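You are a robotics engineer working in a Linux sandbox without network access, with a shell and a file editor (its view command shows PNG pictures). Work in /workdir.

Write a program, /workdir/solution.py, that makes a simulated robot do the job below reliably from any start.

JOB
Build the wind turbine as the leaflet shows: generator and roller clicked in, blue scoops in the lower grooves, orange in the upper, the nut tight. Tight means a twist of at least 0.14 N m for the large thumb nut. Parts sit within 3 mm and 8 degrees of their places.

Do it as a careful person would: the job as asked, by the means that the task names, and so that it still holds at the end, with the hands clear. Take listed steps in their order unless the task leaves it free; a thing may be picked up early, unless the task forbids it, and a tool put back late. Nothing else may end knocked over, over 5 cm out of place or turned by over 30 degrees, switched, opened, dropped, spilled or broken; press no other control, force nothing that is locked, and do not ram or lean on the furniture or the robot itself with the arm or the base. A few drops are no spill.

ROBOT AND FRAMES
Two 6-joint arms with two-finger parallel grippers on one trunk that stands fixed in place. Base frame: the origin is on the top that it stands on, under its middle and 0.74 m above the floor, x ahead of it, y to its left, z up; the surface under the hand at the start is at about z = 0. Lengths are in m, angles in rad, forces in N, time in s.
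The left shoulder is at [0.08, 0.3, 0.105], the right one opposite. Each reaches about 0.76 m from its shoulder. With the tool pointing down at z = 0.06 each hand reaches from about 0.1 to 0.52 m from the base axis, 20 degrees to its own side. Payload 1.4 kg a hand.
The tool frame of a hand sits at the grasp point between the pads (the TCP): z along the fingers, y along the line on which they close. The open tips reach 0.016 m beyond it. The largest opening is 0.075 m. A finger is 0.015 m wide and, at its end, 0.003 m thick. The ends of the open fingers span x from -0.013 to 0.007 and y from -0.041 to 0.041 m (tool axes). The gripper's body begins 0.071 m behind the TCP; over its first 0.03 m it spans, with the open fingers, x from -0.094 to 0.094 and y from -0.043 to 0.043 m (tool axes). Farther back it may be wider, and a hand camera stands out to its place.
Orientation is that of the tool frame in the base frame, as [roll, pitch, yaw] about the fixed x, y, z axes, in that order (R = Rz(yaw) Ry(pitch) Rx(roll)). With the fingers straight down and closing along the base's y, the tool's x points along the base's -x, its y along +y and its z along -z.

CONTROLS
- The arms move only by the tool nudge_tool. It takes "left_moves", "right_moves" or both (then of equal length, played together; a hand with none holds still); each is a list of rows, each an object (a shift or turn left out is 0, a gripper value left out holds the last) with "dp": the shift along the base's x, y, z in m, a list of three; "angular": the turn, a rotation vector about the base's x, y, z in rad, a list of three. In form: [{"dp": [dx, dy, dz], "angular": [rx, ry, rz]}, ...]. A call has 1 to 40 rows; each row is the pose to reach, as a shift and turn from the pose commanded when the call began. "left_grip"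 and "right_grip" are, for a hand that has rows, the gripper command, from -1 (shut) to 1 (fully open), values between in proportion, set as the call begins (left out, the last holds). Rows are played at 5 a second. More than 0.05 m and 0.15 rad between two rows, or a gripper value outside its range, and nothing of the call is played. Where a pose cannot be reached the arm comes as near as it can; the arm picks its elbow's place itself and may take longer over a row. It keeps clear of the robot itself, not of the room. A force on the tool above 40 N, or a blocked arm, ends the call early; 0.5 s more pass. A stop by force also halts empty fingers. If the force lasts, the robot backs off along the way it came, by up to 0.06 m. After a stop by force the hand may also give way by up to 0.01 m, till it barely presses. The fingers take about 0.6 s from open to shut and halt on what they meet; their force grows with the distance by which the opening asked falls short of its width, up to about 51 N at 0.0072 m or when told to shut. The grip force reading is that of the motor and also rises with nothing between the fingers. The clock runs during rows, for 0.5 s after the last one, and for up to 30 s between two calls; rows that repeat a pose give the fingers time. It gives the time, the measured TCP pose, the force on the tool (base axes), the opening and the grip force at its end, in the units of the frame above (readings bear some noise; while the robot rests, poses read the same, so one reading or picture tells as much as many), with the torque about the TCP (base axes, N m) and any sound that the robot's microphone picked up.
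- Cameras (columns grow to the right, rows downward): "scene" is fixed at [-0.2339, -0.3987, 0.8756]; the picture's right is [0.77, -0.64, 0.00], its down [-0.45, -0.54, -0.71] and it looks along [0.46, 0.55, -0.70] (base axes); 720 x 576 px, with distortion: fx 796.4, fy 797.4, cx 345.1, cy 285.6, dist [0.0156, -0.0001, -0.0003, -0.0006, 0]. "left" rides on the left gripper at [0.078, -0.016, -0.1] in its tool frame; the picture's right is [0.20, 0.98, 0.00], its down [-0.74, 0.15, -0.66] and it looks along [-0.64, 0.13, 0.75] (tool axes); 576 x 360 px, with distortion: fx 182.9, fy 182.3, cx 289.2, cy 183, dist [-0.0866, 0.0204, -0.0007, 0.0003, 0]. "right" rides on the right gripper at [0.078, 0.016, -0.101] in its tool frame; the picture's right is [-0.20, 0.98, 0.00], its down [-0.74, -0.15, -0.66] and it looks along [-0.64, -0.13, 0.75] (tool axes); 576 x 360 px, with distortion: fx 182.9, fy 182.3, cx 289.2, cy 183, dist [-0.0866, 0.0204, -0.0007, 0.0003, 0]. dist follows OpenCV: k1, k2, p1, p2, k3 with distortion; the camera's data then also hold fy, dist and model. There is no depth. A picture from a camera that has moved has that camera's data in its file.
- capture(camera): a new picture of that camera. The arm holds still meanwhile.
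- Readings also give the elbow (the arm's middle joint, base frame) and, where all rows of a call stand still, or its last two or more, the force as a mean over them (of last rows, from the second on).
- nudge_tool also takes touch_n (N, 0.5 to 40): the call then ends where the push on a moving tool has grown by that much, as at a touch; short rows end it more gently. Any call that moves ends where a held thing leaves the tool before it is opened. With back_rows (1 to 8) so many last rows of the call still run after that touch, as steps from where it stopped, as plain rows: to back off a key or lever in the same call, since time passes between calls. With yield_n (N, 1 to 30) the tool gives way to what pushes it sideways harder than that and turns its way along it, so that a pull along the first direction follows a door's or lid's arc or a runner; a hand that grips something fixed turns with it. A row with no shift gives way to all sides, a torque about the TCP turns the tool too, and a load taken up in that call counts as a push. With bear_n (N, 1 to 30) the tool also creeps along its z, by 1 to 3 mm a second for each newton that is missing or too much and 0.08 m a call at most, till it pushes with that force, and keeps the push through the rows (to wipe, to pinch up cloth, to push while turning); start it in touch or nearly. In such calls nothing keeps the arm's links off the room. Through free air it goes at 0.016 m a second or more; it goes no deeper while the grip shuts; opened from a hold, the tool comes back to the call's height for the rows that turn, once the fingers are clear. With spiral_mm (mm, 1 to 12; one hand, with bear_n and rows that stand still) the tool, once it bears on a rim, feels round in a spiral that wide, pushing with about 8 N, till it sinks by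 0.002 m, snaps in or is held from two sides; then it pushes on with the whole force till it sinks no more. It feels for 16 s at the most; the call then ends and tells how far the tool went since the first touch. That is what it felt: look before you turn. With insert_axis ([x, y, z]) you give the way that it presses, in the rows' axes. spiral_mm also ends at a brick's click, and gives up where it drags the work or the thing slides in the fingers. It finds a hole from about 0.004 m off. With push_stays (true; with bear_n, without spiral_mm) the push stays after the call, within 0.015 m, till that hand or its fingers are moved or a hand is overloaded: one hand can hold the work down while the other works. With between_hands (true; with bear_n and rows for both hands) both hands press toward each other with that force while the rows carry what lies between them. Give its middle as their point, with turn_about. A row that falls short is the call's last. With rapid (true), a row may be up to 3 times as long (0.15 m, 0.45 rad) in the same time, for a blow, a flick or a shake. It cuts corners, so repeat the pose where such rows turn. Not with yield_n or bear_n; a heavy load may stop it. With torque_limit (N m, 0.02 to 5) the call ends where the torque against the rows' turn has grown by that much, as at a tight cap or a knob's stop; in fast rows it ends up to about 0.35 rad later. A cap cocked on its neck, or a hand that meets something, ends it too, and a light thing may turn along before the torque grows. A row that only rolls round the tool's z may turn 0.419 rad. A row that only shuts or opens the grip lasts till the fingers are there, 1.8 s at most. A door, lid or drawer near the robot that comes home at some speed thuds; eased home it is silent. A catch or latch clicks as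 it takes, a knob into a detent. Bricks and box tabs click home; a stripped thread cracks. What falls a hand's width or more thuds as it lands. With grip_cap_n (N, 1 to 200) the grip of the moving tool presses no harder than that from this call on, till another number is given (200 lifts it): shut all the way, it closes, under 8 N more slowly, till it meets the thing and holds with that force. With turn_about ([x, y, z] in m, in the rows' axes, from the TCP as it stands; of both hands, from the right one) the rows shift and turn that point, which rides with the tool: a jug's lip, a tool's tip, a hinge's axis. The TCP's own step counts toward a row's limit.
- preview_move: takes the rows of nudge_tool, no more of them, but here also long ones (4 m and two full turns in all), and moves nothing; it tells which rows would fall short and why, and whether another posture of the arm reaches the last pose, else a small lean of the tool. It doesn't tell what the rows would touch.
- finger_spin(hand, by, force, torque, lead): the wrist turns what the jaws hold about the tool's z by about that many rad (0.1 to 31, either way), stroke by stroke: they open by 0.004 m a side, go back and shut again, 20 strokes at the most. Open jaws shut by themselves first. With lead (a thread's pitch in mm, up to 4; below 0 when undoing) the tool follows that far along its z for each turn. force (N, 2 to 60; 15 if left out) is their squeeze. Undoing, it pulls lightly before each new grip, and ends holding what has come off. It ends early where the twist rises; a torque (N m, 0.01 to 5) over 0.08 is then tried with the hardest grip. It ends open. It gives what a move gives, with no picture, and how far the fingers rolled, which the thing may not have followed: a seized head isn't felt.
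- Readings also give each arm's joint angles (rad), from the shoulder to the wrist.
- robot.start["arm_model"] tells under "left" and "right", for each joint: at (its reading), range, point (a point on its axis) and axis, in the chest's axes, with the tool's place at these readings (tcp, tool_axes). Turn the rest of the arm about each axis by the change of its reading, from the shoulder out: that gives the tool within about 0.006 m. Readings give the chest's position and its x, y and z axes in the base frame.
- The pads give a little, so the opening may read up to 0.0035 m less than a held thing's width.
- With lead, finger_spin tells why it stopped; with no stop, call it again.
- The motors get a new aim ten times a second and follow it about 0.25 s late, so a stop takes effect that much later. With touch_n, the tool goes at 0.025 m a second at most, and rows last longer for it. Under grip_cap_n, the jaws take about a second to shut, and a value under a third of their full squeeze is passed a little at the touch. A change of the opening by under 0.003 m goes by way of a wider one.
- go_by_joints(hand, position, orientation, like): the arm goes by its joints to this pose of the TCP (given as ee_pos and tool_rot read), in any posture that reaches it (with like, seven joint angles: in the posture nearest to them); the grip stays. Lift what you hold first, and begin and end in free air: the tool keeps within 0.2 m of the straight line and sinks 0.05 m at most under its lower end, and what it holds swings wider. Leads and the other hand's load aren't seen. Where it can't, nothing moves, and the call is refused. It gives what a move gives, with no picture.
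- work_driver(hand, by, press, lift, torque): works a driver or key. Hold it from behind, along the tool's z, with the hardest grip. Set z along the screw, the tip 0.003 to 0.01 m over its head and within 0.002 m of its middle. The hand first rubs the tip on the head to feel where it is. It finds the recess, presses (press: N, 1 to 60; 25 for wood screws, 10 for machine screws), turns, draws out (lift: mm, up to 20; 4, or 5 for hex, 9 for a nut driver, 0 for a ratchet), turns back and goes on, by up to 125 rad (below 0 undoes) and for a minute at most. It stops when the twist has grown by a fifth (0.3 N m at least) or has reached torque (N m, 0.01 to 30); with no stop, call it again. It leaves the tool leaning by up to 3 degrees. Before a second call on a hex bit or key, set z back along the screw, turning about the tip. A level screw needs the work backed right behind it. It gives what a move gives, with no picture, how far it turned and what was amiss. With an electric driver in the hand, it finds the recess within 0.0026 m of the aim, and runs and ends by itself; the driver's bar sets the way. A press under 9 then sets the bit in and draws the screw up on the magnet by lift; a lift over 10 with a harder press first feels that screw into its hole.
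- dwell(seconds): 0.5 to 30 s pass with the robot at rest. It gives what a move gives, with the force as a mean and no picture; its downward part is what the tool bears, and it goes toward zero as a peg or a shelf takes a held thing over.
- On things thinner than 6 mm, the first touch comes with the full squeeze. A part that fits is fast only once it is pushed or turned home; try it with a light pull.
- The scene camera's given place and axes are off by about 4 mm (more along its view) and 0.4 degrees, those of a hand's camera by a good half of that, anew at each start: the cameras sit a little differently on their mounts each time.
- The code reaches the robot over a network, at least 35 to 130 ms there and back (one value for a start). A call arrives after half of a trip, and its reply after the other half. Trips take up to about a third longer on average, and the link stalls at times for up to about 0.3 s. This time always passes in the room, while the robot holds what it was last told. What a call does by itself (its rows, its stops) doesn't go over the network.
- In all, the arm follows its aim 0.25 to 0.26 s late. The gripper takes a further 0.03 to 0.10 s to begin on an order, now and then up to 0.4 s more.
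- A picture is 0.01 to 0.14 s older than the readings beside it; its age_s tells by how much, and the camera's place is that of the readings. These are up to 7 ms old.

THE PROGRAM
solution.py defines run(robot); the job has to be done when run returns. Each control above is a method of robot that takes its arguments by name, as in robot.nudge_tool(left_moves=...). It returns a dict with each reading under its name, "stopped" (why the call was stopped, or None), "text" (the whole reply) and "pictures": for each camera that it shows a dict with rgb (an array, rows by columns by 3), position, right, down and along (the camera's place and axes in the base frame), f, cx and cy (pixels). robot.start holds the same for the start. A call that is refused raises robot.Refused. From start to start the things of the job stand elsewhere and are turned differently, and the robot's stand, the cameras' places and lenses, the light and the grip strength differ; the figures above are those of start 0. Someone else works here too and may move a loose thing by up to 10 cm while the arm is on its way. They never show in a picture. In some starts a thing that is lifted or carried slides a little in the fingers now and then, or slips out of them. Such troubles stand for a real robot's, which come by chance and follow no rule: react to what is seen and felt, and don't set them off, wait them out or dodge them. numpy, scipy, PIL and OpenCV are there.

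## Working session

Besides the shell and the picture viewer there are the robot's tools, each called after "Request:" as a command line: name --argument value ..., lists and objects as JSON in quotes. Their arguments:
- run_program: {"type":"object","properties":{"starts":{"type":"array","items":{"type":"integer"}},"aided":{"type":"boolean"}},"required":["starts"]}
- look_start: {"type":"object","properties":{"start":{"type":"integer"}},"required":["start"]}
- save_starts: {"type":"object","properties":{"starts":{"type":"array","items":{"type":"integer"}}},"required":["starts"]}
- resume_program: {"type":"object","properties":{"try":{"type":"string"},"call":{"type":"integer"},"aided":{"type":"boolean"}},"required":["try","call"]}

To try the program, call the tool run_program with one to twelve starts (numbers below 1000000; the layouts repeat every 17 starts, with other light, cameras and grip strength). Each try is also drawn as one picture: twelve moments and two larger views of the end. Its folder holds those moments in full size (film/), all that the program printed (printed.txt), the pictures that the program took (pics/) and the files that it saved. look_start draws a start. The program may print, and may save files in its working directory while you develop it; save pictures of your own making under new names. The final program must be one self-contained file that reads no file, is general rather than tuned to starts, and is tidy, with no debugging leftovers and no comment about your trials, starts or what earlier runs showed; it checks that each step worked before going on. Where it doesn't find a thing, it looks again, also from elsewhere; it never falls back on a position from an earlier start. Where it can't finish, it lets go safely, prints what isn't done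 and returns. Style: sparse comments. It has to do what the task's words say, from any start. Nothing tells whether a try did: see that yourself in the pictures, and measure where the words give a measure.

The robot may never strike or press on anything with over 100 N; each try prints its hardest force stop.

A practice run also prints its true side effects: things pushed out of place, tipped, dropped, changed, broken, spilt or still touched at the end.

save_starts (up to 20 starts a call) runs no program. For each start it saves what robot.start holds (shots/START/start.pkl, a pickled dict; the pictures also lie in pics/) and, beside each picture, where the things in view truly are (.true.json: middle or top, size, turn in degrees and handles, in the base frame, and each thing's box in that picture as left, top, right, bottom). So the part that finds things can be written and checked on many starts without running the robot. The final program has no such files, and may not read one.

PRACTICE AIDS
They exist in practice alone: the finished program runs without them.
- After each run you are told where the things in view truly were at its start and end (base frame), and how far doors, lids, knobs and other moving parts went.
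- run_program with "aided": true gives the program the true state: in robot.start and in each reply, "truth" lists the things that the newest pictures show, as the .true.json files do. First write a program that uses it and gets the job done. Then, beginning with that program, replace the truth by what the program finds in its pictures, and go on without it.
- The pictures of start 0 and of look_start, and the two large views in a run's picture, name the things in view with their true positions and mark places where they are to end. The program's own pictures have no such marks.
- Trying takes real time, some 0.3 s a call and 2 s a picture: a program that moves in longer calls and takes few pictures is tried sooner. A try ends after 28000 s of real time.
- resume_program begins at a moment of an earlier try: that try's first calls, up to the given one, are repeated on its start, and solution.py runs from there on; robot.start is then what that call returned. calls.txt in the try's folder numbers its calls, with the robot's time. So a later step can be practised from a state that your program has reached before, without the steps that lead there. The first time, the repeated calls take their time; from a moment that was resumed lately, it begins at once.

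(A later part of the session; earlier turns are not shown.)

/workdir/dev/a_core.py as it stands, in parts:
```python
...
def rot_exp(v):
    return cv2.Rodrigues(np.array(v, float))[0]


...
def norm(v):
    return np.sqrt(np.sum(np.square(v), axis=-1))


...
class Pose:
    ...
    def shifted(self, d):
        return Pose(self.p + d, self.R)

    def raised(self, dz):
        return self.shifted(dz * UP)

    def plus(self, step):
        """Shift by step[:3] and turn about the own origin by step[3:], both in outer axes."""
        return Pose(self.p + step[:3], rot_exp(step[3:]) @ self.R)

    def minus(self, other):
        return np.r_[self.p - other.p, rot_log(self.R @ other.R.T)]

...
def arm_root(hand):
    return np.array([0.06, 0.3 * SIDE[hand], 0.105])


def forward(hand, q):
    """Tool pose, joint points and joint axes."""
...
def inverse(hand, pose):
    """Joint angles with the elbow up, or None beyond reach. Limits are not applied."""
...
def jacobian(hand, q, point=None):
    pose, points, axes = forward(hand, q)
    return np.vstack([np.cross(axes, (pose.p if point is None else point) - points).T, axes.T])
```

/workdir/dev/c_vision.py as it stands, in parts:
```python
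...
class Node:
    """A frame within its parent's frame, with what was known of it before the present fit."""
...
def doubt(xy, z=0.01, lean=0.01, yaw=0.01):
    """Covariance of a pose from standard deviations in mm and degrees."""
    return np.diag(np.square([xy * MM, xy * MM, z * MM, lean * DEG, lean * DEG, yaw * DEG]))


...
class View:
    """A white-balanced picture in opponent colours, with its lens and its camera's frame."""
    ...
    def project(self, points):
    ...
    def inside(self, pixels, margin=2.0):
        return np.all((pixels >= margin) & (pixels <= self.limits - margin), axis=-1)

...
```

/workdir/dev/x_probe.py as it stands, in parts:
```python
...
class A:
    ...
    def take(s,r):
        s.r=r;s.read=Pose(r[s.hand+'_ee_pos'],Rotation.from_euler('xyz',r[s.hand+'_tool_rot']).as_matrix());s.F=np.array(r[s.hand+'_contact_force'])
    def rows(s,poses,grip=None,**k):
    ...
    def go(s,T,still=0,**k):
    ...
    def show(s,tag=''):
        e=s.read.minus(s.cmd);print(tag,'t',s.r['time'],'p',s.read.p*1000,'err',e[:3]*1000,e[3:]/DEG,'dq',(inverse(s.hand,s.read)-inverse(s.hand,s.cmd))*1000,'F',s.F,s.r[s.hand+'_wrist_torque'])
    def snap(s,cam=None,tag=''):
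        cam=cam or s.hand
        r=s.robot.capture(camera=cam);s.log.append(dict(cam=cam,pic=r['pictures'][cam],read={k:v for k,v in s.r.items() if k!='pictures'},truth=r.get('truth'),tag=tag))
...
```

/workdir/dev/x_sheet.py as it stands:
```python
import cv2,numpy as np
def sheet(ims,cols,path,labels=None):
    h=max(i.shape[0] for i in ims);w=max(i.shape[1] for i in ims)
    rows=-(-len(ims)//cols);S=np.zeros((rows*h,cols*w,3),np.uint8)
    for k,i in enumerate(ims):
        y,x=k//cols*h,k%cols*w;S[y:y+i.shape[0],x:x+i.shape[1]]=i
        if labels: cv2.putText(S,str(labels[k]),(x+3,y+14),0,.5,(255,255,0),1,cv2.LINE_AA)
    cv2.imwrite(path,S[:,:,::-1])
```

View /workdir/tmp/plate.png

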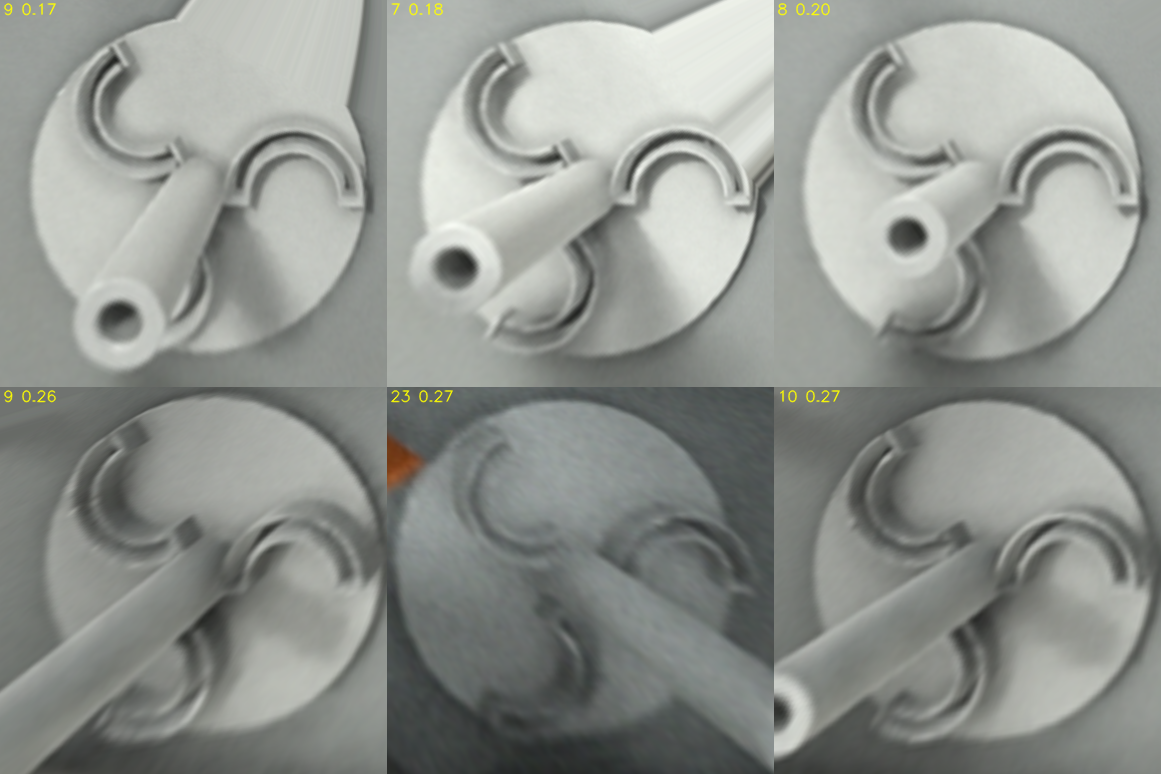

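View /workdir/tmp/base.png

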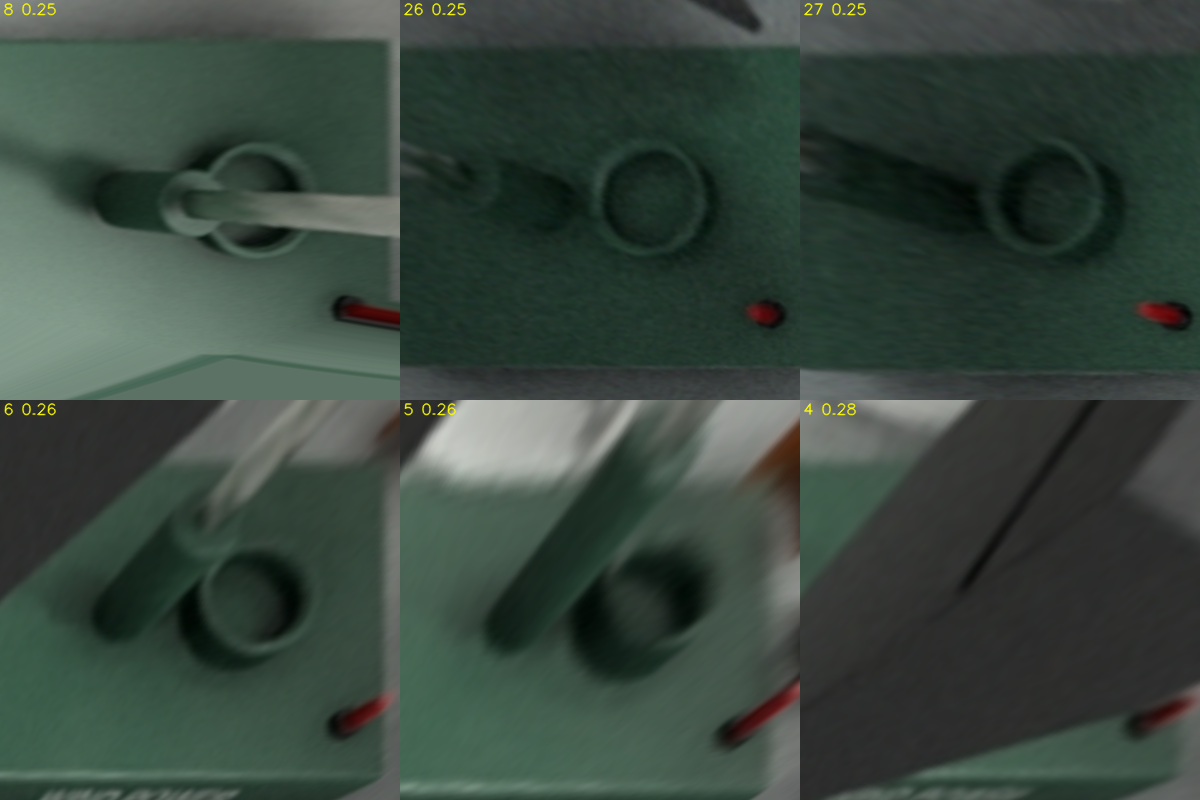

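```bash
cd /workdir; cat > tmp/t10.py <<'E'
import sys;sys.path.insert(0,'dev')
from x_util import *
from scipy.optimize import least_squares
res,things,D=pickle.load(open(sys.argv[1],'rb'))
def grav(h,q):
    T,P,A=forward(h,q)
    ms=[(1.24,(P[1]+P[2])/2,1),(.85,(P[2]+P[3])/2,2),(.46,(P[3]+P[4]*3)/4+.04*A[4],3),(.35,P[4]+.036*T.R[:,2],4),(.65,T([-.044,0,-.09]),5)]
    return np.array([sum(np.cross(c-P[j],[0,0,-9.81*m])@A[j] for m,c,k in ms if k>=j) for j in range(6)])
def fw(hand,q,dl,dr,root):
    p,R=arm_root(hand)+root[:3],rot_exp(root[3:])
    for j,axis in enumerate(JOINT_AXES):
        R=R@(rot_x,rot_y,rot_z)[axis](q[j]);p=p+R@(LINKS[j]+dl[j]);R=R@rot_exp(dr[j])
    return Pose(p,R@FINGERS_DOWN)
G_={'off':[.03]*6,'sag':[.01]*6,'mount':[.002]*3+[.005]*3,'shift':[.003]*3,'tilt':[.01]*3,'len':[.002]*18,'skew':[.005]*18,'play':[.005]*6,'gain':[.01]*6,'harm':[.005]*12,'harm2':[.005]*12,'dir':[.004]*6}
for h in ('left','right'):
    rs=[r for r in res if r[1]==h]
    m0=Pose(np.mean([r[7] for r in rs],0),Rotation.from_matrix([r[8] for r in rs]).mean().as_matrix())
    qs=[inverse(h,Pose(r[2],r[3])) for r in rs];G=[grav(h,q) for q in qs];S=np.sign(np.diff([qs[0]]+qs,axis=0))
    cams=[Pose(r[4],r[5])@Pose(r[7],r[8]) for r in rs]
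    W=[np.linalg.cholesky(np.linalg.inv(r[6]+doubt(.1,.1,.03,.03))).T for r in rs]
    print(h,len(rs),'meas sd',np.median([np.sqrt(np.diag(r[6])) for r in rs],0)*[1e3,1e3,1e3,57,57,57])
    for extra in ([],['tilt'],['len'],['skew'],['play'],['dir'],['gain'],['harm'],['harm2'],['harm','play'],['harm','play','tilt'],['harm','play','len','skew','tilt']):
        use=['off','sag','mount','shift']+extra
        def un(y):
            d={k:np.zeros(len(v)) for k,v in G_.items()};i=0
            for k in use: d[k]=y[i:i+len(G_[k])]*G_[k];i+=len(G_[k])
            return d
        def errs(y):
            d=un(y);mi=m0.plus(d['mount']).inv()
            return np.array([(c@mi).minus(fw(h,q+d['off']+d['sag']*g+d['play']*np.tanh(g/.05)+d['dir']*s+d['gain']*(q-qs[0])+d['harm'][:6]*np.sin(q)+d['harm'][6:]*np.cos(q)+d['harm2'][:6]*np.sin(2*q)+d['harm2'][6:]*np.cos(2*q),d['len'].reshape(6,3),d['skew'].reshape(6,3),np.r_[d['shift'],d['tilt']])) for q,g,c,s in zip(qs,G,cams,S)])
        n=sum(len(G_[k]) for k in use)
        s=least_squares(lambda y:np.r_[np.concatenate([w@e for w,e in zip(W,errs(y))]),y],np.zeros(n),max_nfev=5)
        e=errs(s.x);d=un(s.x)
        print(extra,round(2*s.cost),'rms',e[:,:3].std(0)*1000,e[:,3:].std(0)/DEG,*[d[k]*1000 for k in extra if len(d[k])<7])
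E
python3 tmp/t10.py tmp/ba3.pkl
cat > tmp/t11.py <<'E'
import sys;sys.path.insert(0,'dev')
from x_util import *
log=pickle.load(open('runs/006_start3/log.pkl','rb'))
res,things,D=pickle.load(open('tmp/ba3.pkl','rb'))
p=np.array([.595,.065,.12]);c=[]
for r in res:
    cam=Pose(r[4],r[5])@Pose(r[7],r[8]);v=View(log[r[0]]['pic'],Node(cam))
    px=v.project(p)
    if v.inside(px,20): c.append((norm(cam.p-p).round(2),r[0],px.round()))
print(sorted(c,key=lambda x:x[0])[:6])
E
python3 tmp/t11.py; ls runs/003_start0/pics | head -40
```

```text
left 33 meas sd [0.18 0.19 0.15 0.04 0.04 0.03]
[] 1493 rms [0.37 0.55 0.4 ] [0.13 0.13 0.16]
['tilt'] 1089 rms [0.38 0.54 0.27] [0.09 0.12 0.14] [ 1.26 -6.97 -0.17]
['len'] 1421 rms [0.36 0.53 0.35] [0.13 0.11 0.16]
['skew'] 1348 rms [0.37 0.56 0.38] [0.14 0.11 0.14]
['play'] 1480 rms [0.38 0.55 0.4 ] [0.13 0.12 0.16] [ 0.   -0.07 -0.08  2.74  1.32  0.  ]
['dir'] 1285 rms [0.38 0.5  0.39] [0.13 0.12 0.13] [-1.03  0.01 -0.47 -0.33 -0.97 -1.26]
['gain'] 1410 rms [0.35 0.55 0.39] [0.13 0.12 0.15] [  1.54 -10.46   0.21  -1.95  -7.4   -0.9 ]
['harm'] 1270 rms [0.32 0.56 0.36] [0.12 0.11 0.14]
['harm2'] 1194 rms [0.32 0.56 0.35] [0.12 0.11 0.14]
['harm', 'play'] 1260 rms [0.32 0.56 0.36] [0.12 0.11 0.14] [0.   0.07 0.02 2.13 1.23 0.  ]
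['harm', 'play', 'tilt'] 996 rms [0.35 0.52 0.26] [0.09 0.11 0.13] [-0.   -0.08  0.03  2.12  0.29  0.  ] [ 0.88 -6.4  -0.2 ]
['harm', 'play', 'len', 'skew', 'tilt'] 849 rms [0.32 0.48 0.26] [0.09 0.1  0.12] [ 0.   -0.14  0.32  0.23  0.7  -0.  ] [ 0.79 -7.63  0.03]
right 29 meas sd [0.18 0.17 0.19 0.03 0.05 0.03]
[] 2940 rms [0.42 0.82 0.51] [0.22 0.18 0.13]
['tilt'] 1103 rms [0.39 0.7  0.32] [0.08 0.09 0.13] [  3.27 -15.68   0.16]
['len'] 2629 rms [0.42 0.88 0.45] [0.22 0.15 0.13]
['skew'] 2428 rms [0.37 0.8  0.48] [0.2  0.13 0.13]
['play'] 2615 rms [0.34 0.79 0.51] [0.21 0.17 0.14] [-0.   -0.15  0.04  3.42  6.31  0.  ]
['dir'] 2299 rms [0.35 0.61 0.55] [0.22 0.17 0.11] [-1.43  0.89 -0.65 -0.73 -2.46 -0.9 ]
['gain'] 2787 rms [0.46 0.85 0.47] [0.22 0.16 0.13] [ 2.48 35.34  1.51 -0.85  9.11 -0.98]
['harm'] 2614 rms [0.44 0.82 0.46] [0.21 0.17 0.12]
['harm2'] 2467 rms [0.39 0.78 0.47] [0.21 0.17 0.12]
['harm', 'play'] 2279 rms [0.36 0.79 0.47] [0.2  0.16 0.13] [ 0.   -0.06  0.68  3.95  6.89  0.  ]
['harm', 'play', 'tilt'] 824 rms [0.31 0.68 0.3 ] [0.07 0.08 0.12] [ 0.    0.03 -0.    3.25  4.92 -0.  ] [  3.26 -14.99   0.44]
['harm', 'play', 'len', 'skew', 'tilt'] 752 rms [0.29 0.69 0.29] [0.06 0.08 0.12] [-0.   -0.15 -0.03  3.41  3.68  0.  ] [  3.2  -15.09   0.64]
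[(np.float64(0.31), 10, array([172., 281.])), (np.float64(0.32), 8, array([265., 297.])), (np.float64(0.33), 9, array([194., 237.])), (np.float64(0.34), 7, array([268., 248.])), (np.float64(0.36), 22, array([471., 195.])), (np.float64(0.37), 23, array([408., 270.]))]
000_left.json
000_left.png
000_right.json
000_right.png
000_scene.json
000_scene.png
003_left.json
003_left.png
004_scene.json
004_scene.png
006_left.json
006_left.png
```

```bash
cd /workdir; python3 - <<'E'
import re
s=open('tmp/t10.py').read()
s=s.replace("d['play']*np.tanh(g/.05)","d['play']*np.clip(g/T0-s,-1,1)")
s=re.sub(r"for extra in \(.*\):\n","for T0,extra in [(t,['tilt','play']) for t in (.003,.01,.03,.1,.3)]+[(.03,['tilt','play','harm']),(.03,['tilt','play','len','skew'])]:\n        print(T0,end=' ')\n",s)
open('tmp/t10b.py','w').write(s)
E
python3 tmp/t10b.py tmp/ba3.pkl
cat > tmp/t11.py <<'E'
import sys;sys.path.insert(0,'dev')
from x_util import *
ims=[]
for i in (2,15):
    d=pickle.load(open(f'shots/{i}/start.pkl','rb'))
for i in (0,8):
    d=pickle.load(open(f'shots/{i}/start.pkl','rb'))
a=cv2.imread('runs/003_start0/pics/006_left.png')[::-1,::-1,::-1]
ims=[cv2.resize(a,None,fx=2,fy=2,interpolation=cv2.INTER_CUBIC)]
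sheet(ims,1,'tmp/a.png')
E
python3 tmp/t11.py
```

```text
left 33 meas sd [0.18 0.19 0.15 0.04 0.04 0.03]
0.003 ['tilt', 'play'] 1010 rms [0.37 0.5  0.28] [0.1  0.12 0.12] [ 1.27 -6.84 -0.15] [ 0.79  0.04 -0.05  0.33 -0.26  0.72]
0.01 ['tilt', 'play'] 1012 rms [0.37 0.51 0.27] [0.09 0.12 0.12] [ 1.19 -6.85 -0.16] [ 0.75  0.04 -0.04  0.33  0.21  0.71]
0.03 ['tilt', 'play'] 937 rms [0.36 0.49 0.27] [0.08 0.11 0.12] [ 0.9  -7.41 -0.17] [ 0.95  0.04 -0.01  0.33  1.37  0.81]
0.1 ['tilt', 'play'] 849 rms [0.32 0.48 0.27] [0.07 0.11 0.12] [ 0.95 -7.64 -0.15] [ 1.15  0.04 -0.03  3.05  1.5   0.9 ]
0.3 ['tilt', 'play'] 850 rms [0.34 0.48 0.27] [0.08 0.11 0.12] [ 0.92 -7.79 -0.15] [1.13 0.03 0.02 0.8  1.46 0.92]
0.03 ['tilt', 'play', 'harm'] 857 rms [0.33 0.48 0.25] [0.07 0.1  0.11] [ 0.57 -6.9  -0.19] [ 0.98 -0.11  0.07  0.04  1.26  0.71]
0.03 ['tilt', 'play', 'len', 'skew'] 801 rms [0.32 0.45 0.25] [0.08 0.09 0.11] [ 0.73 -8.43  0.05] [ 0.83 -0.06  0.5   0.28  1.35  0.62]
right 29 meas sd [0.18 0.17 0.19 0.03 0.05 0.03]
0.003 ['tilt', 'play'] 764 rms [0.36 0.62 0.32] [0.08 0.08 0.1 ] [  2.73 -15.43   0.11] [1.04 0.07 0.05 2.92 1.32 0.9 ]
0.01 ['tilt', 'play'] 733 rms [0.37 0.61 0.33] [0.08 0.08 0.1 ] [  2.48 -14.85   0.13] [1.18 0.1  0.04 2.85 1.78 0.98]
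0.03 ['tilt', 'play'] 665 rms [0.35 0.58 0.33] [0.08 0.08 0.1 ] [  2.38 -14.68   0.17] [1.25 0.1  0.03 2.84 2.29 0.99]
0.1 ['tilt', 'play'] 570 rms [0.31 0.54 0.33] [0.08 0.08 0.1 ] [  2.54 -14.97   0.18] [1.4  0.11 0.04 2.86 2.33 1.04]
0.3 ['tilt', 'play'] 561 rms [0.33 0.52 0.34] [0.08 0.08 0.1 ] [  2.65 -15.38   0.23] [1.46 0.1  0.09 1.94 2.22 1.02]
0.03 ['tilt', 'play', 'harm'] 602 rms [0.34 0.56 0.3 ] [0.08 0.07 0.09] [  2.43 -14.56   0.04] [ 1.32 -0.1   0.14  2.65  2.47  1.16]
0.03 ['tilt', 'play', 'len', 'skew'] 560 rms [0.33 0.56 0.3 ] [0.07 0.08 0.1 ] [  2.68 -14.43   0.35] [ 1.4  -0.01  0.02  2.87  1.62  1.09]
```

View /workdir/tmp/a.png

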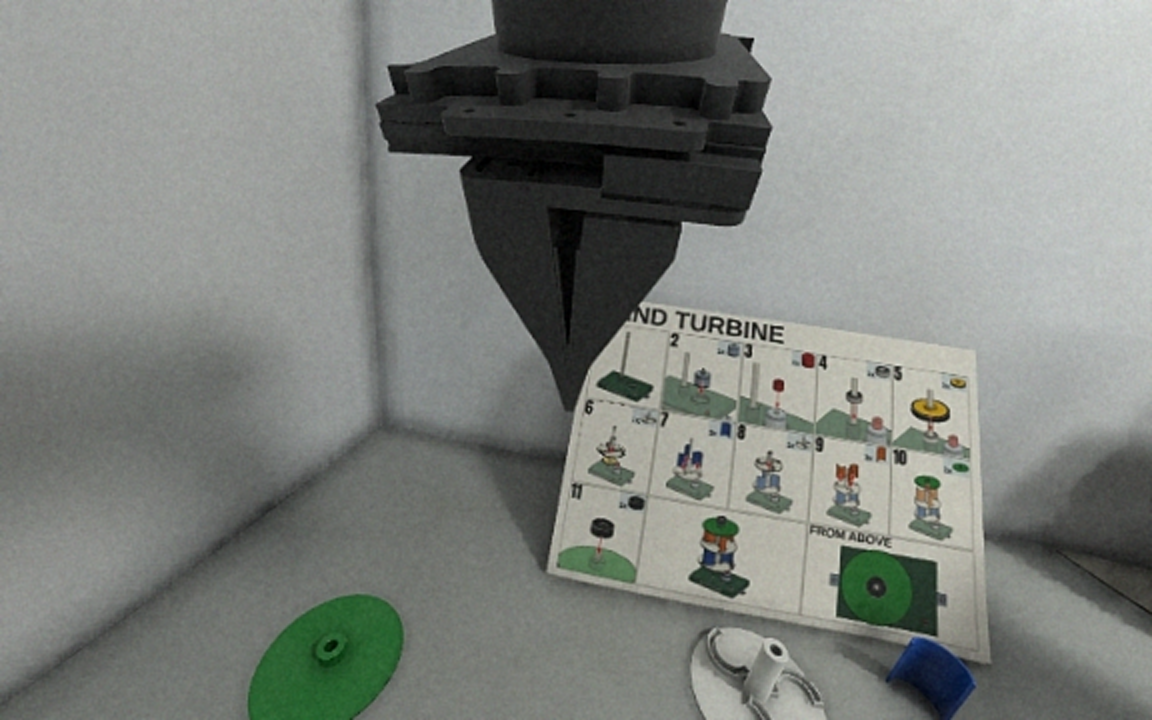

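```bash
cd /workdir; cat > solution.py <<'E'
import sys
sys.path.insert(0,'/workdir/dev')
from x_probe import *
def run(robot):
    log=[];L=A(robot,'left',log)
    L.go(T(.3,.35,.2,10,25),still=2)
    P=T(.3,.36,.17,10,20)
    r=robot.go_by_joints(hand='left',position=P.p.tolist(),orientation=Rotation.from_matrix(P.R).as_euler('xyz').tolist());print(r['text']);L.take(r);L.cmd=P;L.show()
    print(r['left_ee_pos'],r['left_tool_rot'],r['left_joint angles'])
    q0=inverse('left',P);u=np.array([1,1,1,3,3,3])*1e-3
    for k in list(range(0,14))+list(range(12,-6,-1))+[-5,-5,-5]:
        L.rows([forward('left',q0+k*u)[0]])
        q=inverse('left',L.read);print(k,(q-q0)/u,'lag',(q0+k*u-q)*1000,'tau',jacobian('left',q).T@np.r_[L.F,L.r['left_wrist_torque']])
    rng=np.random.default_rng(0)
    for amp,n in ((10,8),(20,8),(20,14)):
      for i in range(4):
        q1=q0+rng.normal(size=6)*u*4
        L.rows([forward('left',q1+amp*u*(-1)**k*(1-k/n))[0] for k in range(n+1)]+[forward('left',q1)[0]]);L.show(f'dither {amp} {n}')
    L.go(T(.3,.35,.28,0,35),still=2)
    for y,z in ((.17,.0),(.17,.04),(.08,.0)):
        P=T(.50,y,.11+z,-10,5)
        L.go(T(.5,.3,.2,0,25));break
    for P in (T(.50,.24,.075,-10,35),T(.52,.21,.11,-10,45),T(.53,.21,.15,-10,55)):
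        L.go(P,still=4);L.show();L.snap()
    pickle.dump(log,open('log.pkl','wb'))
E
sed -i 's/\*\[d\[k\]\*1000 for k in extra if len(d\[k\])<7\]/d["sag"]*1000,d["off"]*1000,d["shift"]*1000,d["mount"]*1000/; s/(.003,.01,.03,.1,.3)\]+.*:$/(.15,)]:/' tmp/t10b.py; python3 tmp/t10b.py tmp/ba3.pkl
```

```text
left 33 meas sd [0.18 0.19 0.15 0.04 0.04 0.03]
0.15 ['tilt', 'play'] 795 rms [0.29 0.47 0.27] [0.07 0.1  0.12] [-0.    0.57 -0.04  6.38 14.96  0.  ] [-1.3   1.22 -2.96 12.36 -4.21 39.22] [ 2.43  2.73 -1.32] [ 0.76  0.88 -0.12 -2.64 -2.26 -1.88]
right 29 meas sd [0.18 0.17 0.19 0.03 0.05 0.03]
0.15 ['tilt', 'play'] 560 rms [0.31 0.53 0.33] [0.08 0.08 0.1 ] [-0.    0.64  0.88  3.43  2.99  0.  ] [  1.68   4.22   1.88 -32.18 -14.19 -10.85] [-5.98  0.6  -0.12] [ 1.72  0.95 -3.24  0.02 -3.48 -0.23]
```

Request:
run_program --starts '[0]' --aided true

```text
start 0: the program crashed; ended at 43 s after 42 calls; force stops 0; side effects: none; picture: runs/008_start0/film.png
truly, at the start (base frame, m): ball bearing middle [0.45, -0.047, 0.004], turned 93.0 degrees; rotor plate middle [0.353, 0.29, 0.028], turned -89.0 degrees; blue scoop middle [0.123, 0.179, 0.026], turned 180.0 degrees; blue scoop middle [0.508, -0.01, 0.026], turned -128.0 degrees; blue scoop middle [0.228, 0.006, 0.026], turned -135.0 degrees; rotor plate middle [0.48, 0.13, 0.028], turned -90.0 degrees; orange scoop middle [0.305, -0.071, 0.026], turned -134.0 degrees; orange scoop middle [0.196, 0.068, 0.026], turned 14.0 degrees; orange scoop middle [0.222, 0.123, 0.026], turned -55.0 degrees; rotor disc middle [0.428, 0.466, 0.007], turned -172.0 degrees; generator middle [0.313, -0.178, 0.018], turned -62.0 degrees; drive roller middle [0.16, -0.009, 0.006], turned -71.0 degrees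; large thumb nut middle [0.438, 0.007, 0.008], turned -77.0 degrees; axle keeper middle [0.395, -0.31, 0.005], turned -90.0 degrees; bumper middle [0.395, -0.255, 0.007], turned -90.0 degrees; solar battery middle [0.471, -0.268, 0.011], turned 90.0 degrees
truly, at the end (base frame, m): ball bearing middle [0.45, -0.047, 0.004], turned 93.0 degrees; drive wheel middle [0.209, 0.466, 0.007], turned 172.0 degrees; rotor plate middle [0.353, 0.29, 0.028], turned -89.0 degrees; blue scoop middle [0.123, 0.179, 0.026], turned 180.0 degrees; blue scoop middle [0.508, -0.01, 0.026], turned -128.0 degrees; blue scoop middle [0.228, 0.006, 0.026], turned -135.0 degrees; rotor plate middle [0.48, 0.13, 0.028], turned -90.0 degrees; orange scoop middle [0.305, -0.071, 0.026], turned -134.0 degrees; orange scoop middle [0.196, 0.068, 0.026], turned 14.0 degrees; orange scoop middle [0.222, 0.123, 0.026], turned -55.0 degrees; rotor disc middle [0.428, 0.466, 0.007], turned -172.0 degrees; generator middle [0.313, -0.178, 0.018], turned -62.0 degrees; drive roller middle [0.16, -0.009, 0.006], turned -71.0 degrees; large thumb nut middle [0.438, 0.007, 0.008], turned -77.0 degrees; axle keeper middle [0.395, -0.31, 0.005], turned -90.0 degrees; bumper middle [0.395, -0.255, 0.007], turned -90.0 degrees
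0.06  -1.41  -8.42  -7.67 -10.49] tau [-0.08  0.77  1.61  0.78 -0.06  0.13]
-2 [ 0.44 -0.72 -0.24  1.91  1.62  2.66] lag [ -2.44  -1.28  -1.76 -11.73 -10.85 -13.99] tau [0.11 0.67 1.1  0.43 0.12 0.04]
-3 [ 1.76 -0.95 -1.73  0.96 -0.7   1.35] lag [ -4.76  -2.05  -1.27 -11.88  -6.89 -13.04] tau [0.06 0.63 1.54 0.91 0.06 0.06]
-4 [ 0.72 -1.59 -4.21 -0.9  -2.16 -1.07] lag [-4.72 -2.41  0.21 -9.31 -5.51 -8.79] tau [-0.1  -0.09 -1.07 -0.8  -0.01  0.1 ]
-5 [-4.49 -1.09 -8.56 -1.29 -2.05 -1.27] lag [ -0.51  -3.91   3.56 -11.12  -8.86 -11.19] tau [0.41 0.44 1.31 0.81 0.26 0.03]
-5 [-4.19 -1.63 -8.57 -1.08 -2.34 -2.92] lag [ -0.81  -3.37   3.57 -11.76  -7.98  -6.24] tau [ 0.21 -0.44 -1.88 -1.22  0.15  0.03]
-5 [-4.19 -1.63 -8.57 -1.08 -2.34 -2.92] lag [ -0.81  -3.37   3.57 -11.76  -7.98  -6.24] tau [ 0.21 -0.27 -1.17 -0.7   0.14  0.04]
-5 [-3.79 -2.   -8.29 -1.02 -2.72 -3.05] lag [ -1.21  -3.     3.29 -11.95  -6.84  -5.86] tau [ 0.34 -0.23 -1.18 -0.75  0.22  0.02]
dither 10 8 t 34.7 p [299.7 358.6 169.6] err [ 0.24 -0.09  0.26] [ 0.14  0.04 -0.24] dq [-2.21  1.06 -1.87  0.92  1.66 -2.77] F [0.8 1.7 0.4] [-0.03, -0.03, -0.05]
dither 10 8 t 37.3 p [303.  361.8 171. ] err [-1.29  0.66  0.4 ] [0.01 0.22 0.35] dq [ 2.84 -0.4  -1.95  5.96  2.19  2.6 ] F [ 1.4 -0.4  1.7] [0.01, 0.09, 0.01]
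dither 10 8 t 40.0 p [303.9 357.4 172.4] err [ 0.2  -0.19  0.37] [-0.01  0.18  0.11] dq [-1.53  3.69 -4.84  4.17  1.72  3.06] F [-3.4 -0.2 -2.4] [0.02, 0.0, 0.06]
dither 10 8 t 42.6 p [296.8 357.7 168.5] err [ 0.02 -0.33 -0.09] [ 0.19  0.01 -0.14] dq [-3.64 -0.87  1.1  -0.87  3.39  0.08] F [-0.1  0.1 -0.7] [0.0, 0.0, 0.03]
Traceback (most recent call last):
  File "solution.py", line 18, in run
    L.rows([forward('left',q1+amp*u*(-1)**k*(1-k/n))[0] for k in range(n+1)]+[forward('left',q1)[0]]);L.show(f'dither {amp} {n}')
    ~~~~~~^^^^^^^^^^^^^^^^^^^^^^^^^^^^^^^^^^^^^^^^^^^^^^^^^^^^^^^^^^^^^^^^^^^^^^^^^^^^^^^^^^^^^^^^^^^
  File "/workdir/dev/x_probe.py", line 16, in rows
    r=s.robot.nudge_tool(**k);s.take(r);s.cmd=poses[-1]
Refused: row 2 steps farther than a row can; nothing moved
```

```bash
cd /workdir; head -52 runs/008_start0/printed.txt | cut -c1-190
```

```text
time: 2.7
left_ee_pos: [0.2966, 0.3602, 0.1708]
left_tool_rot: [3.136, 0.341, -2.95]
left_contact_force: [0.2, -1.3, 1.8]
left_wrist_torque: [0.01, 0.1, 0.1]
left_finger_gap: 0.075
left_grip_force: 0.0
left_joint angles: [-0.248, -0.236, 0.0, 1.847, 1.192, 1.557, -0.054]
left_elbow: [0.019, 0.2898, 0.362]
right_ee_pos: [0.3977, -0.2967, 0.1318]
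right_tool_rot: [3.131, 0.0, 3.133]
right_contact_force: [0.3, 0.7, 0.5]
right_wrist_torque: [-0.02, 0.03, 0.0]
right_finger_gap: 0.075
right_grip_force: 0.1
right_joint angles: [0.003, 0.433, 0.0, 1.271, 1.438, 1.56, 0.012]
right_elbow: [0.1909, -0.3, 0.345]
chest position: [-0.0001, 0.0002, 0.105]
chest axes: [[1.0, 0.0, 0.0], [0.0, 1.0, 0.0], [0.0, 0.0, 1.0]]
 t 2.7 p [296.6 360.2 170.8] err [-3.4  0.2  0.8] [0.21 0.51 1.09] dq [-1.04 -4.46 -1.1  12.93 12.2  16.87] F [ 0.2 -1.3  1.8] [0.01, 0.1, 0.1]
[0.2966, 0.3602, 0.1708] [3.136, 0.341, -2.95] [-0.248, -0.236, 0.0, 1.847, 1.192, 1.557, -0.054]
0 [ 1.88  0.08 -3.1   3.94  1.48  3.12] lag [ -1.88  -0.08   3.1  -11.82  -4.44  -9.37] tau [-0.27 -0.31  0.07  0.48 -0.14  0.09]
1 [ 1.41  1.03 -1.95  3.56  1.72  2.64] lag [-0.41 -0.03  2.95 -7.67 -2.17 -4.91] tau [-0.17 -0.3   0.23  0.51 -0.11  0.11]
2 [ 3.39 -0.64  0.53  3.28  1.95  3.27] lag [-1.39  2.64  1.47 -3.83  0.16 -3.82] tau [-0.31 -0.58 -0.79 -0.11 -0.21  0.09]
3 [0.53 1.05 1.08 3.81 2.79 3.52] lag [ 2.47  1.95  1.92 -2.44  0.63 -1.55] tau [-0.3   0.2   0.66  0.43 -0.24  0.03]
4 [1.59 1.86 0.98 4.25 2.71 3.17] lag [ 2.41  2.14  3.02 -0.75  3.86  2.5 ] tau [-0.25 -0.42 -0.84 -0.37 -0.23  0.01]
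5 [5.64 4.16 3.62 3.64 2.21 3.44] lag [-0.64  0.84  1.38  4.09  8.37  4.67] tau [-0.18 -0.34 -0.12  0.18 -0.13 -0.01]
6 [11.13  5.46  3.67  4.51  2.35  3.58] lag [-5.13  0.54  2.33  4.46 10.96  7.27] tau [-0.23  0.11  0.29  0.09 -0.17 -0.01]
7 [ 9.13 10.47  3.47  5.86  3.4   4.15] lag [-2.13 -3.47  3.53  3.43 10.8   8.54] tau [-0.21  0.04  0.93  0.73 -0.16 -0.03]
8 [11.97  9.39  7.13  5.95  4.14  4.18] lag [-3.97 -1.39  0.87  6.15 11.59 11.45] tau [-0.41 -0.14 -0.53 -0.39 -0.27 -0.03]
9 [10.47 13.07  8.45  7.21  5.66  5.24] lag [-1.47 -4.07  0.55  5.36 10.02 11.27] tau [ 0.09  0.5   1.74  0.97  0.06 -0.1 ]
10 [12.92 12.75  8.17  7.74  5.83  5.73] lag [-2.92 -2.75  1.83  6.78 12.5  12.81] tau [-0.15 -0.37 -1.32 -0.91 -0.09 -0.02]
11 [ 8.89 12.53  9.46  7.86 10.23  7.96] lag [ 2.11 -1.53  1.54  9.41  2.31  9.12] tau [-0.11 -0.29 -0.61 -0.3  -0.09 -0.08]
12 [15.73 12.34 12.21  8.71  9.66  7.98] lag [-3.73 -0.34 -0.21  9.88  7.03 12.05] tau [-0.35 -0.61 -1.78 -1.12 -0.24  0.04]
13 [14.   12.42 13.69  9.55  9.51  9.48] lag [-1.    0.58 -0.69 10.34 10.47 10.57] tau [ 0.04 -0.31 -1.19 -0.88  0.02 -0.07]
12 [13.11 12.25 13.82  9.57  9.79 10.4 ] lag [-1.11 -0.25 -1.82  7.29  6.63  4.81] tau [ 0.08 -0.28 -1.21 -0.87  0.   -0.09]
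11 [15.67 12.55 13.18  9.68  9.74 10.22] lag [-4.67 -1.55 -2.18  3.96  3.79  2.34] tau [-0.16  0.29  0.55  0.16 -0.13  0.06]
10 [12.48 11.56 13.36  9.29  9.63  9.97] lag [-2.48 -1.56 -3.36  2.14  1.11  0.09] tau [ 0.26  0.49  1.42  0.75  0.14 -0.04]
9 [ 7.73 11.5   8.52  9.92  9.37  9.26] lag [ 1.27 -2.5   0.48 -2.76 -1.11 -0.79] tau [ 0.23 -0.32 -1.18 -0.76  0.15 -0.04]
8 [7.49 7.77 9.42 9.53 9.53 9.99] lag [ 0.51  0.23 -1.42 -4.59 -4.6  -5.98] tau [-0.07 -0.27 -1.54 -1.09 -0.04  0.04]
7 [6.81 8.87 7.77 9.71 9.4  9.57] lag [ 0.19 -1.87 -0.77 -8.13 -7.21 -7.72] tau [0.09 0.78 2.08 1.2  0.04 0.05]
6 [5.64 8.14 4.5  9.38 9.25 9.33] lag [  0.36  -2.14   1.5  -10.14  -9.75 -10.  ] tau [0.23 0.69 1.75 0.96 0.11 0.05]
5 [6.6  6.42 5.33 7.73 7.76 8.1 ] lag [-1.6  -1.42 -0.33 -8.18 -8.27 -9.31] tau [-0.   -0.04 -0.84 -0.64 -0.02  0.08]
4 [5.26 6.65 4.05 7.78 6.91 7.58] lag [ -1.26  -2.65  -0.05 -11.33  -8.72 -10.75] tau [0.09 0.32 0.55 0.25 0.1  0.05]
3 [5.38 6.33 2.36 7.19 5.08 6.3 ] lag [ -2.38  -3.33   0.64 -12.57  -6.24  -9.89] tau [-0.1   0.63  1.08  0.44  0.01  0.06]
2 [4.18 5.47 2.46 5.84 3.81 5.76] lag [ -2.18  -3.47  -0.46 -11.51  -5.42 -11.28] tau [-0.    0.79  1.54  0.67 -0.01  0.08]
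1 [ 4.64 -1.63  2.6   3.53  2.85  3.81] lag [-3.64  2.63 -1.6  -7.59 -5.54 -8.42] tau [-0.02 -0.46 -1.71 -1.04  0.02  0.06]
0 [ 0.32 -1.62  2.91  2.72  3.4   3.61] lag [ -0.32   1.62  -2.91  -8.16 -10.19 -10.83] tau [ 0.22  0.12 -0.08 -0.09  0.16  0.05]
-1 [ 0.97 -1.06  0.41  1.81  1.56  2.5 ] lag [ -1.97   0.06  -1.41  -8.42  -7.67 -10.49] tau [-0.08  0.77  1.61  0.78 -0.06  0.13]
-2 [ 0.44 -0.72 -0.24  1.91  1.62  2.66] lag [ -2.44  -1.28  -1.76 -11.73 -10.85 -13.99] tau [0.11 0.67 1.1  0.43 0.12 0.04]
-3 [ 1.76 -0.95 -1.73  0.96 -0.7   1.35] lag [ -4.76  -2.05  -1.27 -11.88  -6.89 -13.04] tau [0.06 0.63 1.54 0.91 0.06 0.06]
-4 [ 0.72 -1.59 -4.21 -0.9  -2.16 -1.07] lag [-4.72 -2.41  0.21 -9.31 -5.51 -8.79] tau [-0.1  -0.09 -1.07 -0.8  -0.01  0.1 ]
```

```bash
cd /workdir; cat > solution.py <<'E'
import sys
sys.path.insert(0,'/workdir/dev')
from x_probe import *
def run(robot):
    log=[];L=A(robot,'left',log)
    L.go(T(.3,.35,.2,10,25),still=2)
    P=T(.35,.36,.14,10,20)
    r=robot.go_by_joints(hand='left',position=P.p.tolist(),orientation=Rotation.from_matrix(P.R).as_euler('xyz').tolist());L.take(r);L.cmd=P;L.show()
    def e(): return (L.read.p-L.cmd.p)*1000
    def pr(tag,a): print(tag);print(np.array(a).T.round(1))
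    a=[]
    for k in range(8): L.take(robot.dwell(seconds=.5));a.append(e())
    pr('dwell',a);a=[]
    for k in range(8): L.rows([L.cmd]);a.append(e())
    pr('still rows',a)
    for name,d in (('tiny',[1e-5,0,0]),('z-.3',[0,0,-3e-4]),('z-1',[0,0,-1e-3]),('z+1',[0,0,1e-3]),('x.3',[3e-4,0,0]),('y.3',[0,3e-4,0]),('y-1',[0,-1e-3,0]),('z-3',[0,0,-3e-3])):
      for still in (0,3):
        a=[]
        for k in range(10): L.rows([L.cmd.shifted(d)]*(1+still));a.append(e())
        pr(f'{name} still {still}',a)
    for n in (1,3,8):
      a=[]
      for k in range(8):
        L.rows([P.raised(.008)]*2);c=L.cmd
        L.rows([c.raised(-.008*(i+1)/n) for i in range(n)]);a.append(e())
      pr(f'down 8mm in {n}',a)
    L.go(T(.5,.3,.2,0,25))
    for P in (T(.50,.24,.075,-10,35),T(.52,.21,.11,-10,45),T(.53,.21,.15,-10,55)):
        L.go(P,still=4);L.show();L.snap()
    pickle.dump(log,open('log.pkl','wb'))
E
```

```text
(no output)
```

Request:
run_program --starts '[0]' --aided true

```text
start 0: the program crashed; ended at 200 s after 179 calls; force stops 0; side effects: none; picture: runs/009_start0/film.png
truly, at the start (base frame, m): ball bearing middle [0.45, -0.047, 0.004], turned 93.0 degrees; rotor plate middle [0.353, 0.29, 0.028], turned -89.0 degrees; blue scoop middle [0.123, 0.179, 0.026], turned 180.0 degrees; blue scoop middle [0.508, -0.01, 0.026], turned -128.0 degrees; blue scoop middle [0.228, 0.006, 0.026], turned -135.0 degrees; rotor plate middle [0.48, 0.13, 0.028], turned -90.0 degrees; orange scoop middle [0.305, -0.071, 0.026], turned -134.0 degrees; orange scoop middle [0.196, 0.068, 0.026], turned 14.0 degrees; orange scoop middle [0.222, 0.123, 0.026], turned -55.0 degrees; rotor disc middle [0.428, 0.466, 0.007], turned -172.0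 degrees; generator middle [0.313, -0.178, 0.018], turned -62.0 degrees; drive roller middle [0.16, -0.009, 0.006], turned -71.0 degrees; large thumb nut middle [0.438, 0.007, 0.008], turned -77.0 degrees; axle keeper middle [0.395, -0.31, 0.005], turned -90.0 degrees; bumper middle [0.395, -0.255, 0.007], turned -90.0 degrees; solar battery middle [0.471, -0.268, 0.011], turned 90.0 degrees
truly, at the end (base frame, m): ball bearing middle [0.45, -0.047, 0.004], turned 93.0 degrees; drive wheel middle [0.209, 0.466, 0.007], turned 172.0 degrees; rotor plate middle [0.353, 0.29, 0.028], turned -89.0 degrees; blue scoop middle [0.123, 0.179, 0.026], turned 180.0 degrees; blue scoop middle [0.508, -0.01, 0.026], turned -128.0 degrees; blue scoop middle [0.228, 0.006, 0.026], turned -135.0 degrees; rotor plate middle [0.48, 0.13, 0.028], turned -90.0 degrees; orange scoop middle [0.305, -0.071, 0.026], turned -134.0 degrees; orange scoop middle [0.196, 0.068, 0.026], turned 14.0 degrees; orange scoop middle [0.222, 0.123, 0.026], turned -55.0 degrees; rotor disc middle [0.428, 0.466, 0.007], turned -172.0 degrees; generator middle [0.313, -0.178, 0.018], turned -62.0 degrees; drive roller middle [0.16, -0.009, 0.006], turned -71.0 degrees; large thumb nut middle [0.438, 0.007, 0.008], turned -77.0 degrees; axle keeper middle [0.395, -0.31, 0.005], turned -90.0 degrees; bumper middle [0.395, -0.255, 0.007], turned -90.0 degrees
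 -0.3 -0.2  0.  -0.4 -0.1  0.1  0.4]
 [ 0.3  0.6  0.5 -0.1 -0.5  0.4  0.8  0.6  0.6  0.5]]
z+1 still 0
[[-2.2 -2.2 -0.2 -0.2  0.6  1.9  1.8  0.7  1.2  1.3]
 [-0.1  0.   1.   1.   0.6  0.5  0.4  0.4  1.   0.8]
 [-0.4 -1.3 -0.3 -1.2 -1.2  0.1 -0.5 -1.5 -0.5 -0.4]]
z+1 still 3
[[ 1.1  0.9  1.1  0.6  0.5  0.4  0.9  1.   1.5  0.8]
 [ 1.   0.8  0.4  0.2  0.7 -0.1  0.5  0.6  0.5  0.4]
 [-0.6 -1.2 -0.6 -1.5 -1.3 -1.2 -0.6 -0.4 -0.4 -1.5]]
x.3 still 0
[[ 0.5  0.6  0.4  0.5  0.4  0.1 -0.1  0.2 -0.  -0.3]
 [ 0.4  0.2  0.2  0.1 -0.1 -0.1 -0.2  0.5  0.5  0.5]
 [-1.4 -0.6 -0.6  0.3  0.1 -0.   0.1 -0.1 -0.1 -0. ]]
x.3 still 3
[[-0.  -0.2  0.9  0.7  0.5  0.3  0.6  0.4  0.2 -0.1]
 [ 0.6  0.4  0.3  0.3  0.3  0.2  0.9  0.9  0.9  0.7]
 [-0.3 -0.2  0.2  0.2  0.3  0.4  0.5  0.5  0.6  0.5]]
y.3 still 0
[[-0.1  0.4  0.5  0.6  0.7  0.7  0.7  0.8  0.6  0.7]
 [ 0.4  0.7  0.4  0.1  0.5  0.2 -0.1 -0.4  0.3  0.1]
 [ 0.5  0.7  0.8  0.8  0.5  0.5  0.5  0.5  0.6  0.7]]
y.3 still 3
[[ 0.6  0.7  0.7  0.5  0.4  0.4  0.4  0.2  0.2  0.3]
 [ 0.6  0.3  0.1  0.6  0.3  0.1 -0.2  0.7  0.5  0.2]
 [ 0.6  0.6  0.6  0.5  0.5  0.4  0.4  0.5  0.5  0.6]]
y-1 still 0
[[0.3 0.5 0.7 0.6 1.  0.9 0.9 0.9 1.2 1.4]
 [1.2 0.7 0.8 1.4 1.  0.7 1.2 1.2 1.1 0.6]
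 [0.6 0.6 0.7 0.6 0.1 0.3 0.3 0.3 0.3 0.1]]
y-1 still 3
[[ 1.5  1.5  1.6  1.   1.   0.9  1.   1.1  1.3  1.3]
 [ 0.6  0.3  0.5  0.1 -0.  -0.4 -0.6 -0.8 -0.2 -0.1]
 [ 0.2  0.6  0.5 -0.3 -0.5 -0.4 -0.4 -0.4 -0.1 -0.3]]
z-3 still 0
[[-0.4 -1.7 -1.5 -1.9 -2.1 -1.7 -1.9 -2.3 -2.7 -1.9]
 [-1.1 -1.1 -1.5 -0.8 -0.7 -1.  -0.8 -1.  -0.8 -1.3]
 [ 0.2 -0.8  0.1 -0.4  0.2 -0.   0.3 -0.1 -0.4  0.7]]
z-3 still 3
[[-1.4 -1.5 -1.4 -1.  -2.1 -1.5 -1.4 -1.4 -1.2 -1.4]
 [-0.3 -0.6 -0.8 -0.9 -0.9 -1.2 -1.1 -1.2 -1.3 -0.9]
 [ 0.6  0.5  0.6  0.8  0.4  1.6  1.5  1.4  1.2  1.5]]
Traceback (most recent call last):
  File "solution.py", line 24, in run
    L.rows([P.raised(.008)]*2);c=L.cmd
    ~~~~~~^^^^^^^^^^^^^^^^^^^^
  File "/workdir/dev/x_probe.py", line 16, in rows
    r=s.robot.nudge_tool(**k);s.take(r);s.cmd=poses[-1]
Refused: row 1 steps farther than a row can; nothing moved
```

```bash
cd /workdir; head -62 runs/009_start0/printed.txt | cut -c1-190
```

```text
 t 2.8 p [344.6 359.8 140.9] err [-5.4 -0.2  0.9] [-0.14  0.97  0.42] dq [ 2.26 -4.31 -2.18 23.49  2.66  4.36] F [0.7 0.2 1.9] [0.01, 0.1, 0.06]
dwell
[[-1.7 -1.8 -1.8 -1.8 -1.8 -1.8 -1.9 -1.9]
 [ 0.3  0.3  0.2  0.2  0.2  0.2  0.2  0.2]
 [ 1.   1.   0.9  0.8  0.7  0.7  0.6  0.6]]
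still rows
[[-1.9 -1.9 -1.9 -1.9 -2.  -2.  -2.  -2. ]
 [ 0.2  0.2  0.2  0.2  0.3  0.3  0.3  0.2]
 [ 0.5  0.5  0.5  0.5  0.2  0.2  0.2  0.1]]
tiny still 0
[[-2.  -2.  -2.  -2.  -2.1 -2.1 -2.  -2.  -2.  -2. ]
 [ 0.2  0.2  0.2  0.2  0.2  0.2  0.2  0.2  0.2  0.2]
 [ 0.1  0.1  0.1  0.1  0.1  0.   0.   0.   0.   0. ]]
tiny still 3
[[-2.  -2.  -2.  -2.  -2.1 -2.  -2.  -2.  -2.  -2. ]
 [ 0.2  0.2  0.2  0.2  0.2  0.2  0.2  0.2  0.2  0.2]
 [ 0.   0.  -0.1 -0.1 -0.1 -0.1 -0.1 -0.1 -0.1 -0.1]]
z-.3 still 0
[[-2.  -2.5 -2.3 -2.4 -2.4 -2.5 -2.3 -2.  -2.  -1.6]
 [ 0.2  0.2 -0.1 -0.1 -0.1  0.1 -0.2  0.   0.  -0.2]
 [ 0.2 -0.1  0.2  0.4  0.7 -0.3 -0.   0.2  0.5  0.5]]
z-.3 still 3
[[-1.9 -2.  -2.  -2.  -1.7 -1.7 -1.8 -1.8 -1.8 -1.9]
 [ 0.1  0.1  0.1  0.1 -0.3 -0.4 -0.4 -0.4  0.5  0.5]
 [-0.1  0.1  0.3  0.5  0.3  0.6  0.8  1.   0.8  1. ]]
z-1 still 0
[[-2.2 -2.1 -2.4 -1.7 -1.7 -2.4 -1.8 -2.5 -2.  -2.4]
 [ 0.1 -0.1  0.2 -0.2  0.1  0.3 -0.3 -0.1 -0.3 -0.1]
 [ 0.7  0.2  0.1  0.4  0.4  0.4  0.4 -0.1  0.1 -0. ]]
z-1 still 3
[[-1.5 -1.8 -1.8 -2.  -2.5 -2.2 -2.  -2.2 -1.8 -2.5]
 [-0.4 -0.2  0.  -0.3 -0.2  0.  -0.4 -0.1  0.1  0.4]
 [ 0.3  0.6  0.5 -0.1 -0.5  0.4  0.8  0.6  0.6  0.5]]
z+1 still 0
[[-2.2 -2.2 -0.2 -0.2  0.6  1.9  1.8  0.7  1.2  1.3]
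 [-0.1  0.   1.   1.   0.6  0.5  0.4  0.4  1.   0.8]
 [-0.4 -1.3 -0.3 -1.2 -1.2  0.1 -0.5 -1.5 -0.5 -0.4]]
z+1 still 3
[[ 1.1  0.9  1.1  0.6  0.5  0.4  0.9  1.   1.5  0.8]
 [ 1.   0.8  0.4  0.2  0.7 -0.1  0.5  0.6  0.5  0.4]
 [-0.6 -1.2 -0.6 -1.5 -1.3 -1.2 -0.6 -0.4 -0.4 -1.5]]
x.3 still 0
[[ 0.5  0.6  0.4  0.5  0.4  0.1 -0.1  0.2 -0.  -0.3]
 [ 0.4  0.2  0.2  0.1 -0.1 -0.1 -0.2  0.5  0.5  0.5]
 [-1.4 -0.6 -0.6  0.3  0.1 -0.   0.1 -0.1 -0.1 -0. ]]
x.3 still 3
[[-0.  -0.2  0.9  0.7  0.5  0.3  0.6  0.4  0.2 -0.1]
 [ 0.6  0.4  0.3  0.3  0.3  0.2  0.9  0.9  0.9  0.7]
 [-0.3 -0.2  0.2  0.2  0.3  0.4  0.5  0.5  0.6  0.5]]
y.3 still 0
[[-0.1  0.4  0.5  0.6  0.7  0.7  0.7  0.8  0.6  0.7]
 [ 0.4  0.7  0.4  0.1  0.5  0.2 -0.1 -0.4  0.3  0.1]
 [ 0.5  0.7  0.8  0.8  0.5  0.5  0.5  0.5  0.6  0.7]]
y.3 still 3
[[ 0.6  0.7  0.7  0.5  0.4  0.4  0.4  0.2  0.2  0.3]
 [ 0.6  0.3  0.1  0.6  0.3  0.1 -0.2  0.7  0.5  0.2]
 [ 0.6  0.6  0.6  0.5  0.5  0.4  0.4  0.5  0.5  0.6]]
y-1 still 0
[[0.3 0.5 0.7 0.6 1.  0.9 0.9 0.9 1.2 1.4]
 [1.2 0.7 0.8 1.4 1.  0.7 1.2 1.2 1.1 0.6]
 [0.6 0.6 0.7 0.6 0.1 0.3 0.3 0.3 0.3 0.1]]
y-1 still 3
```

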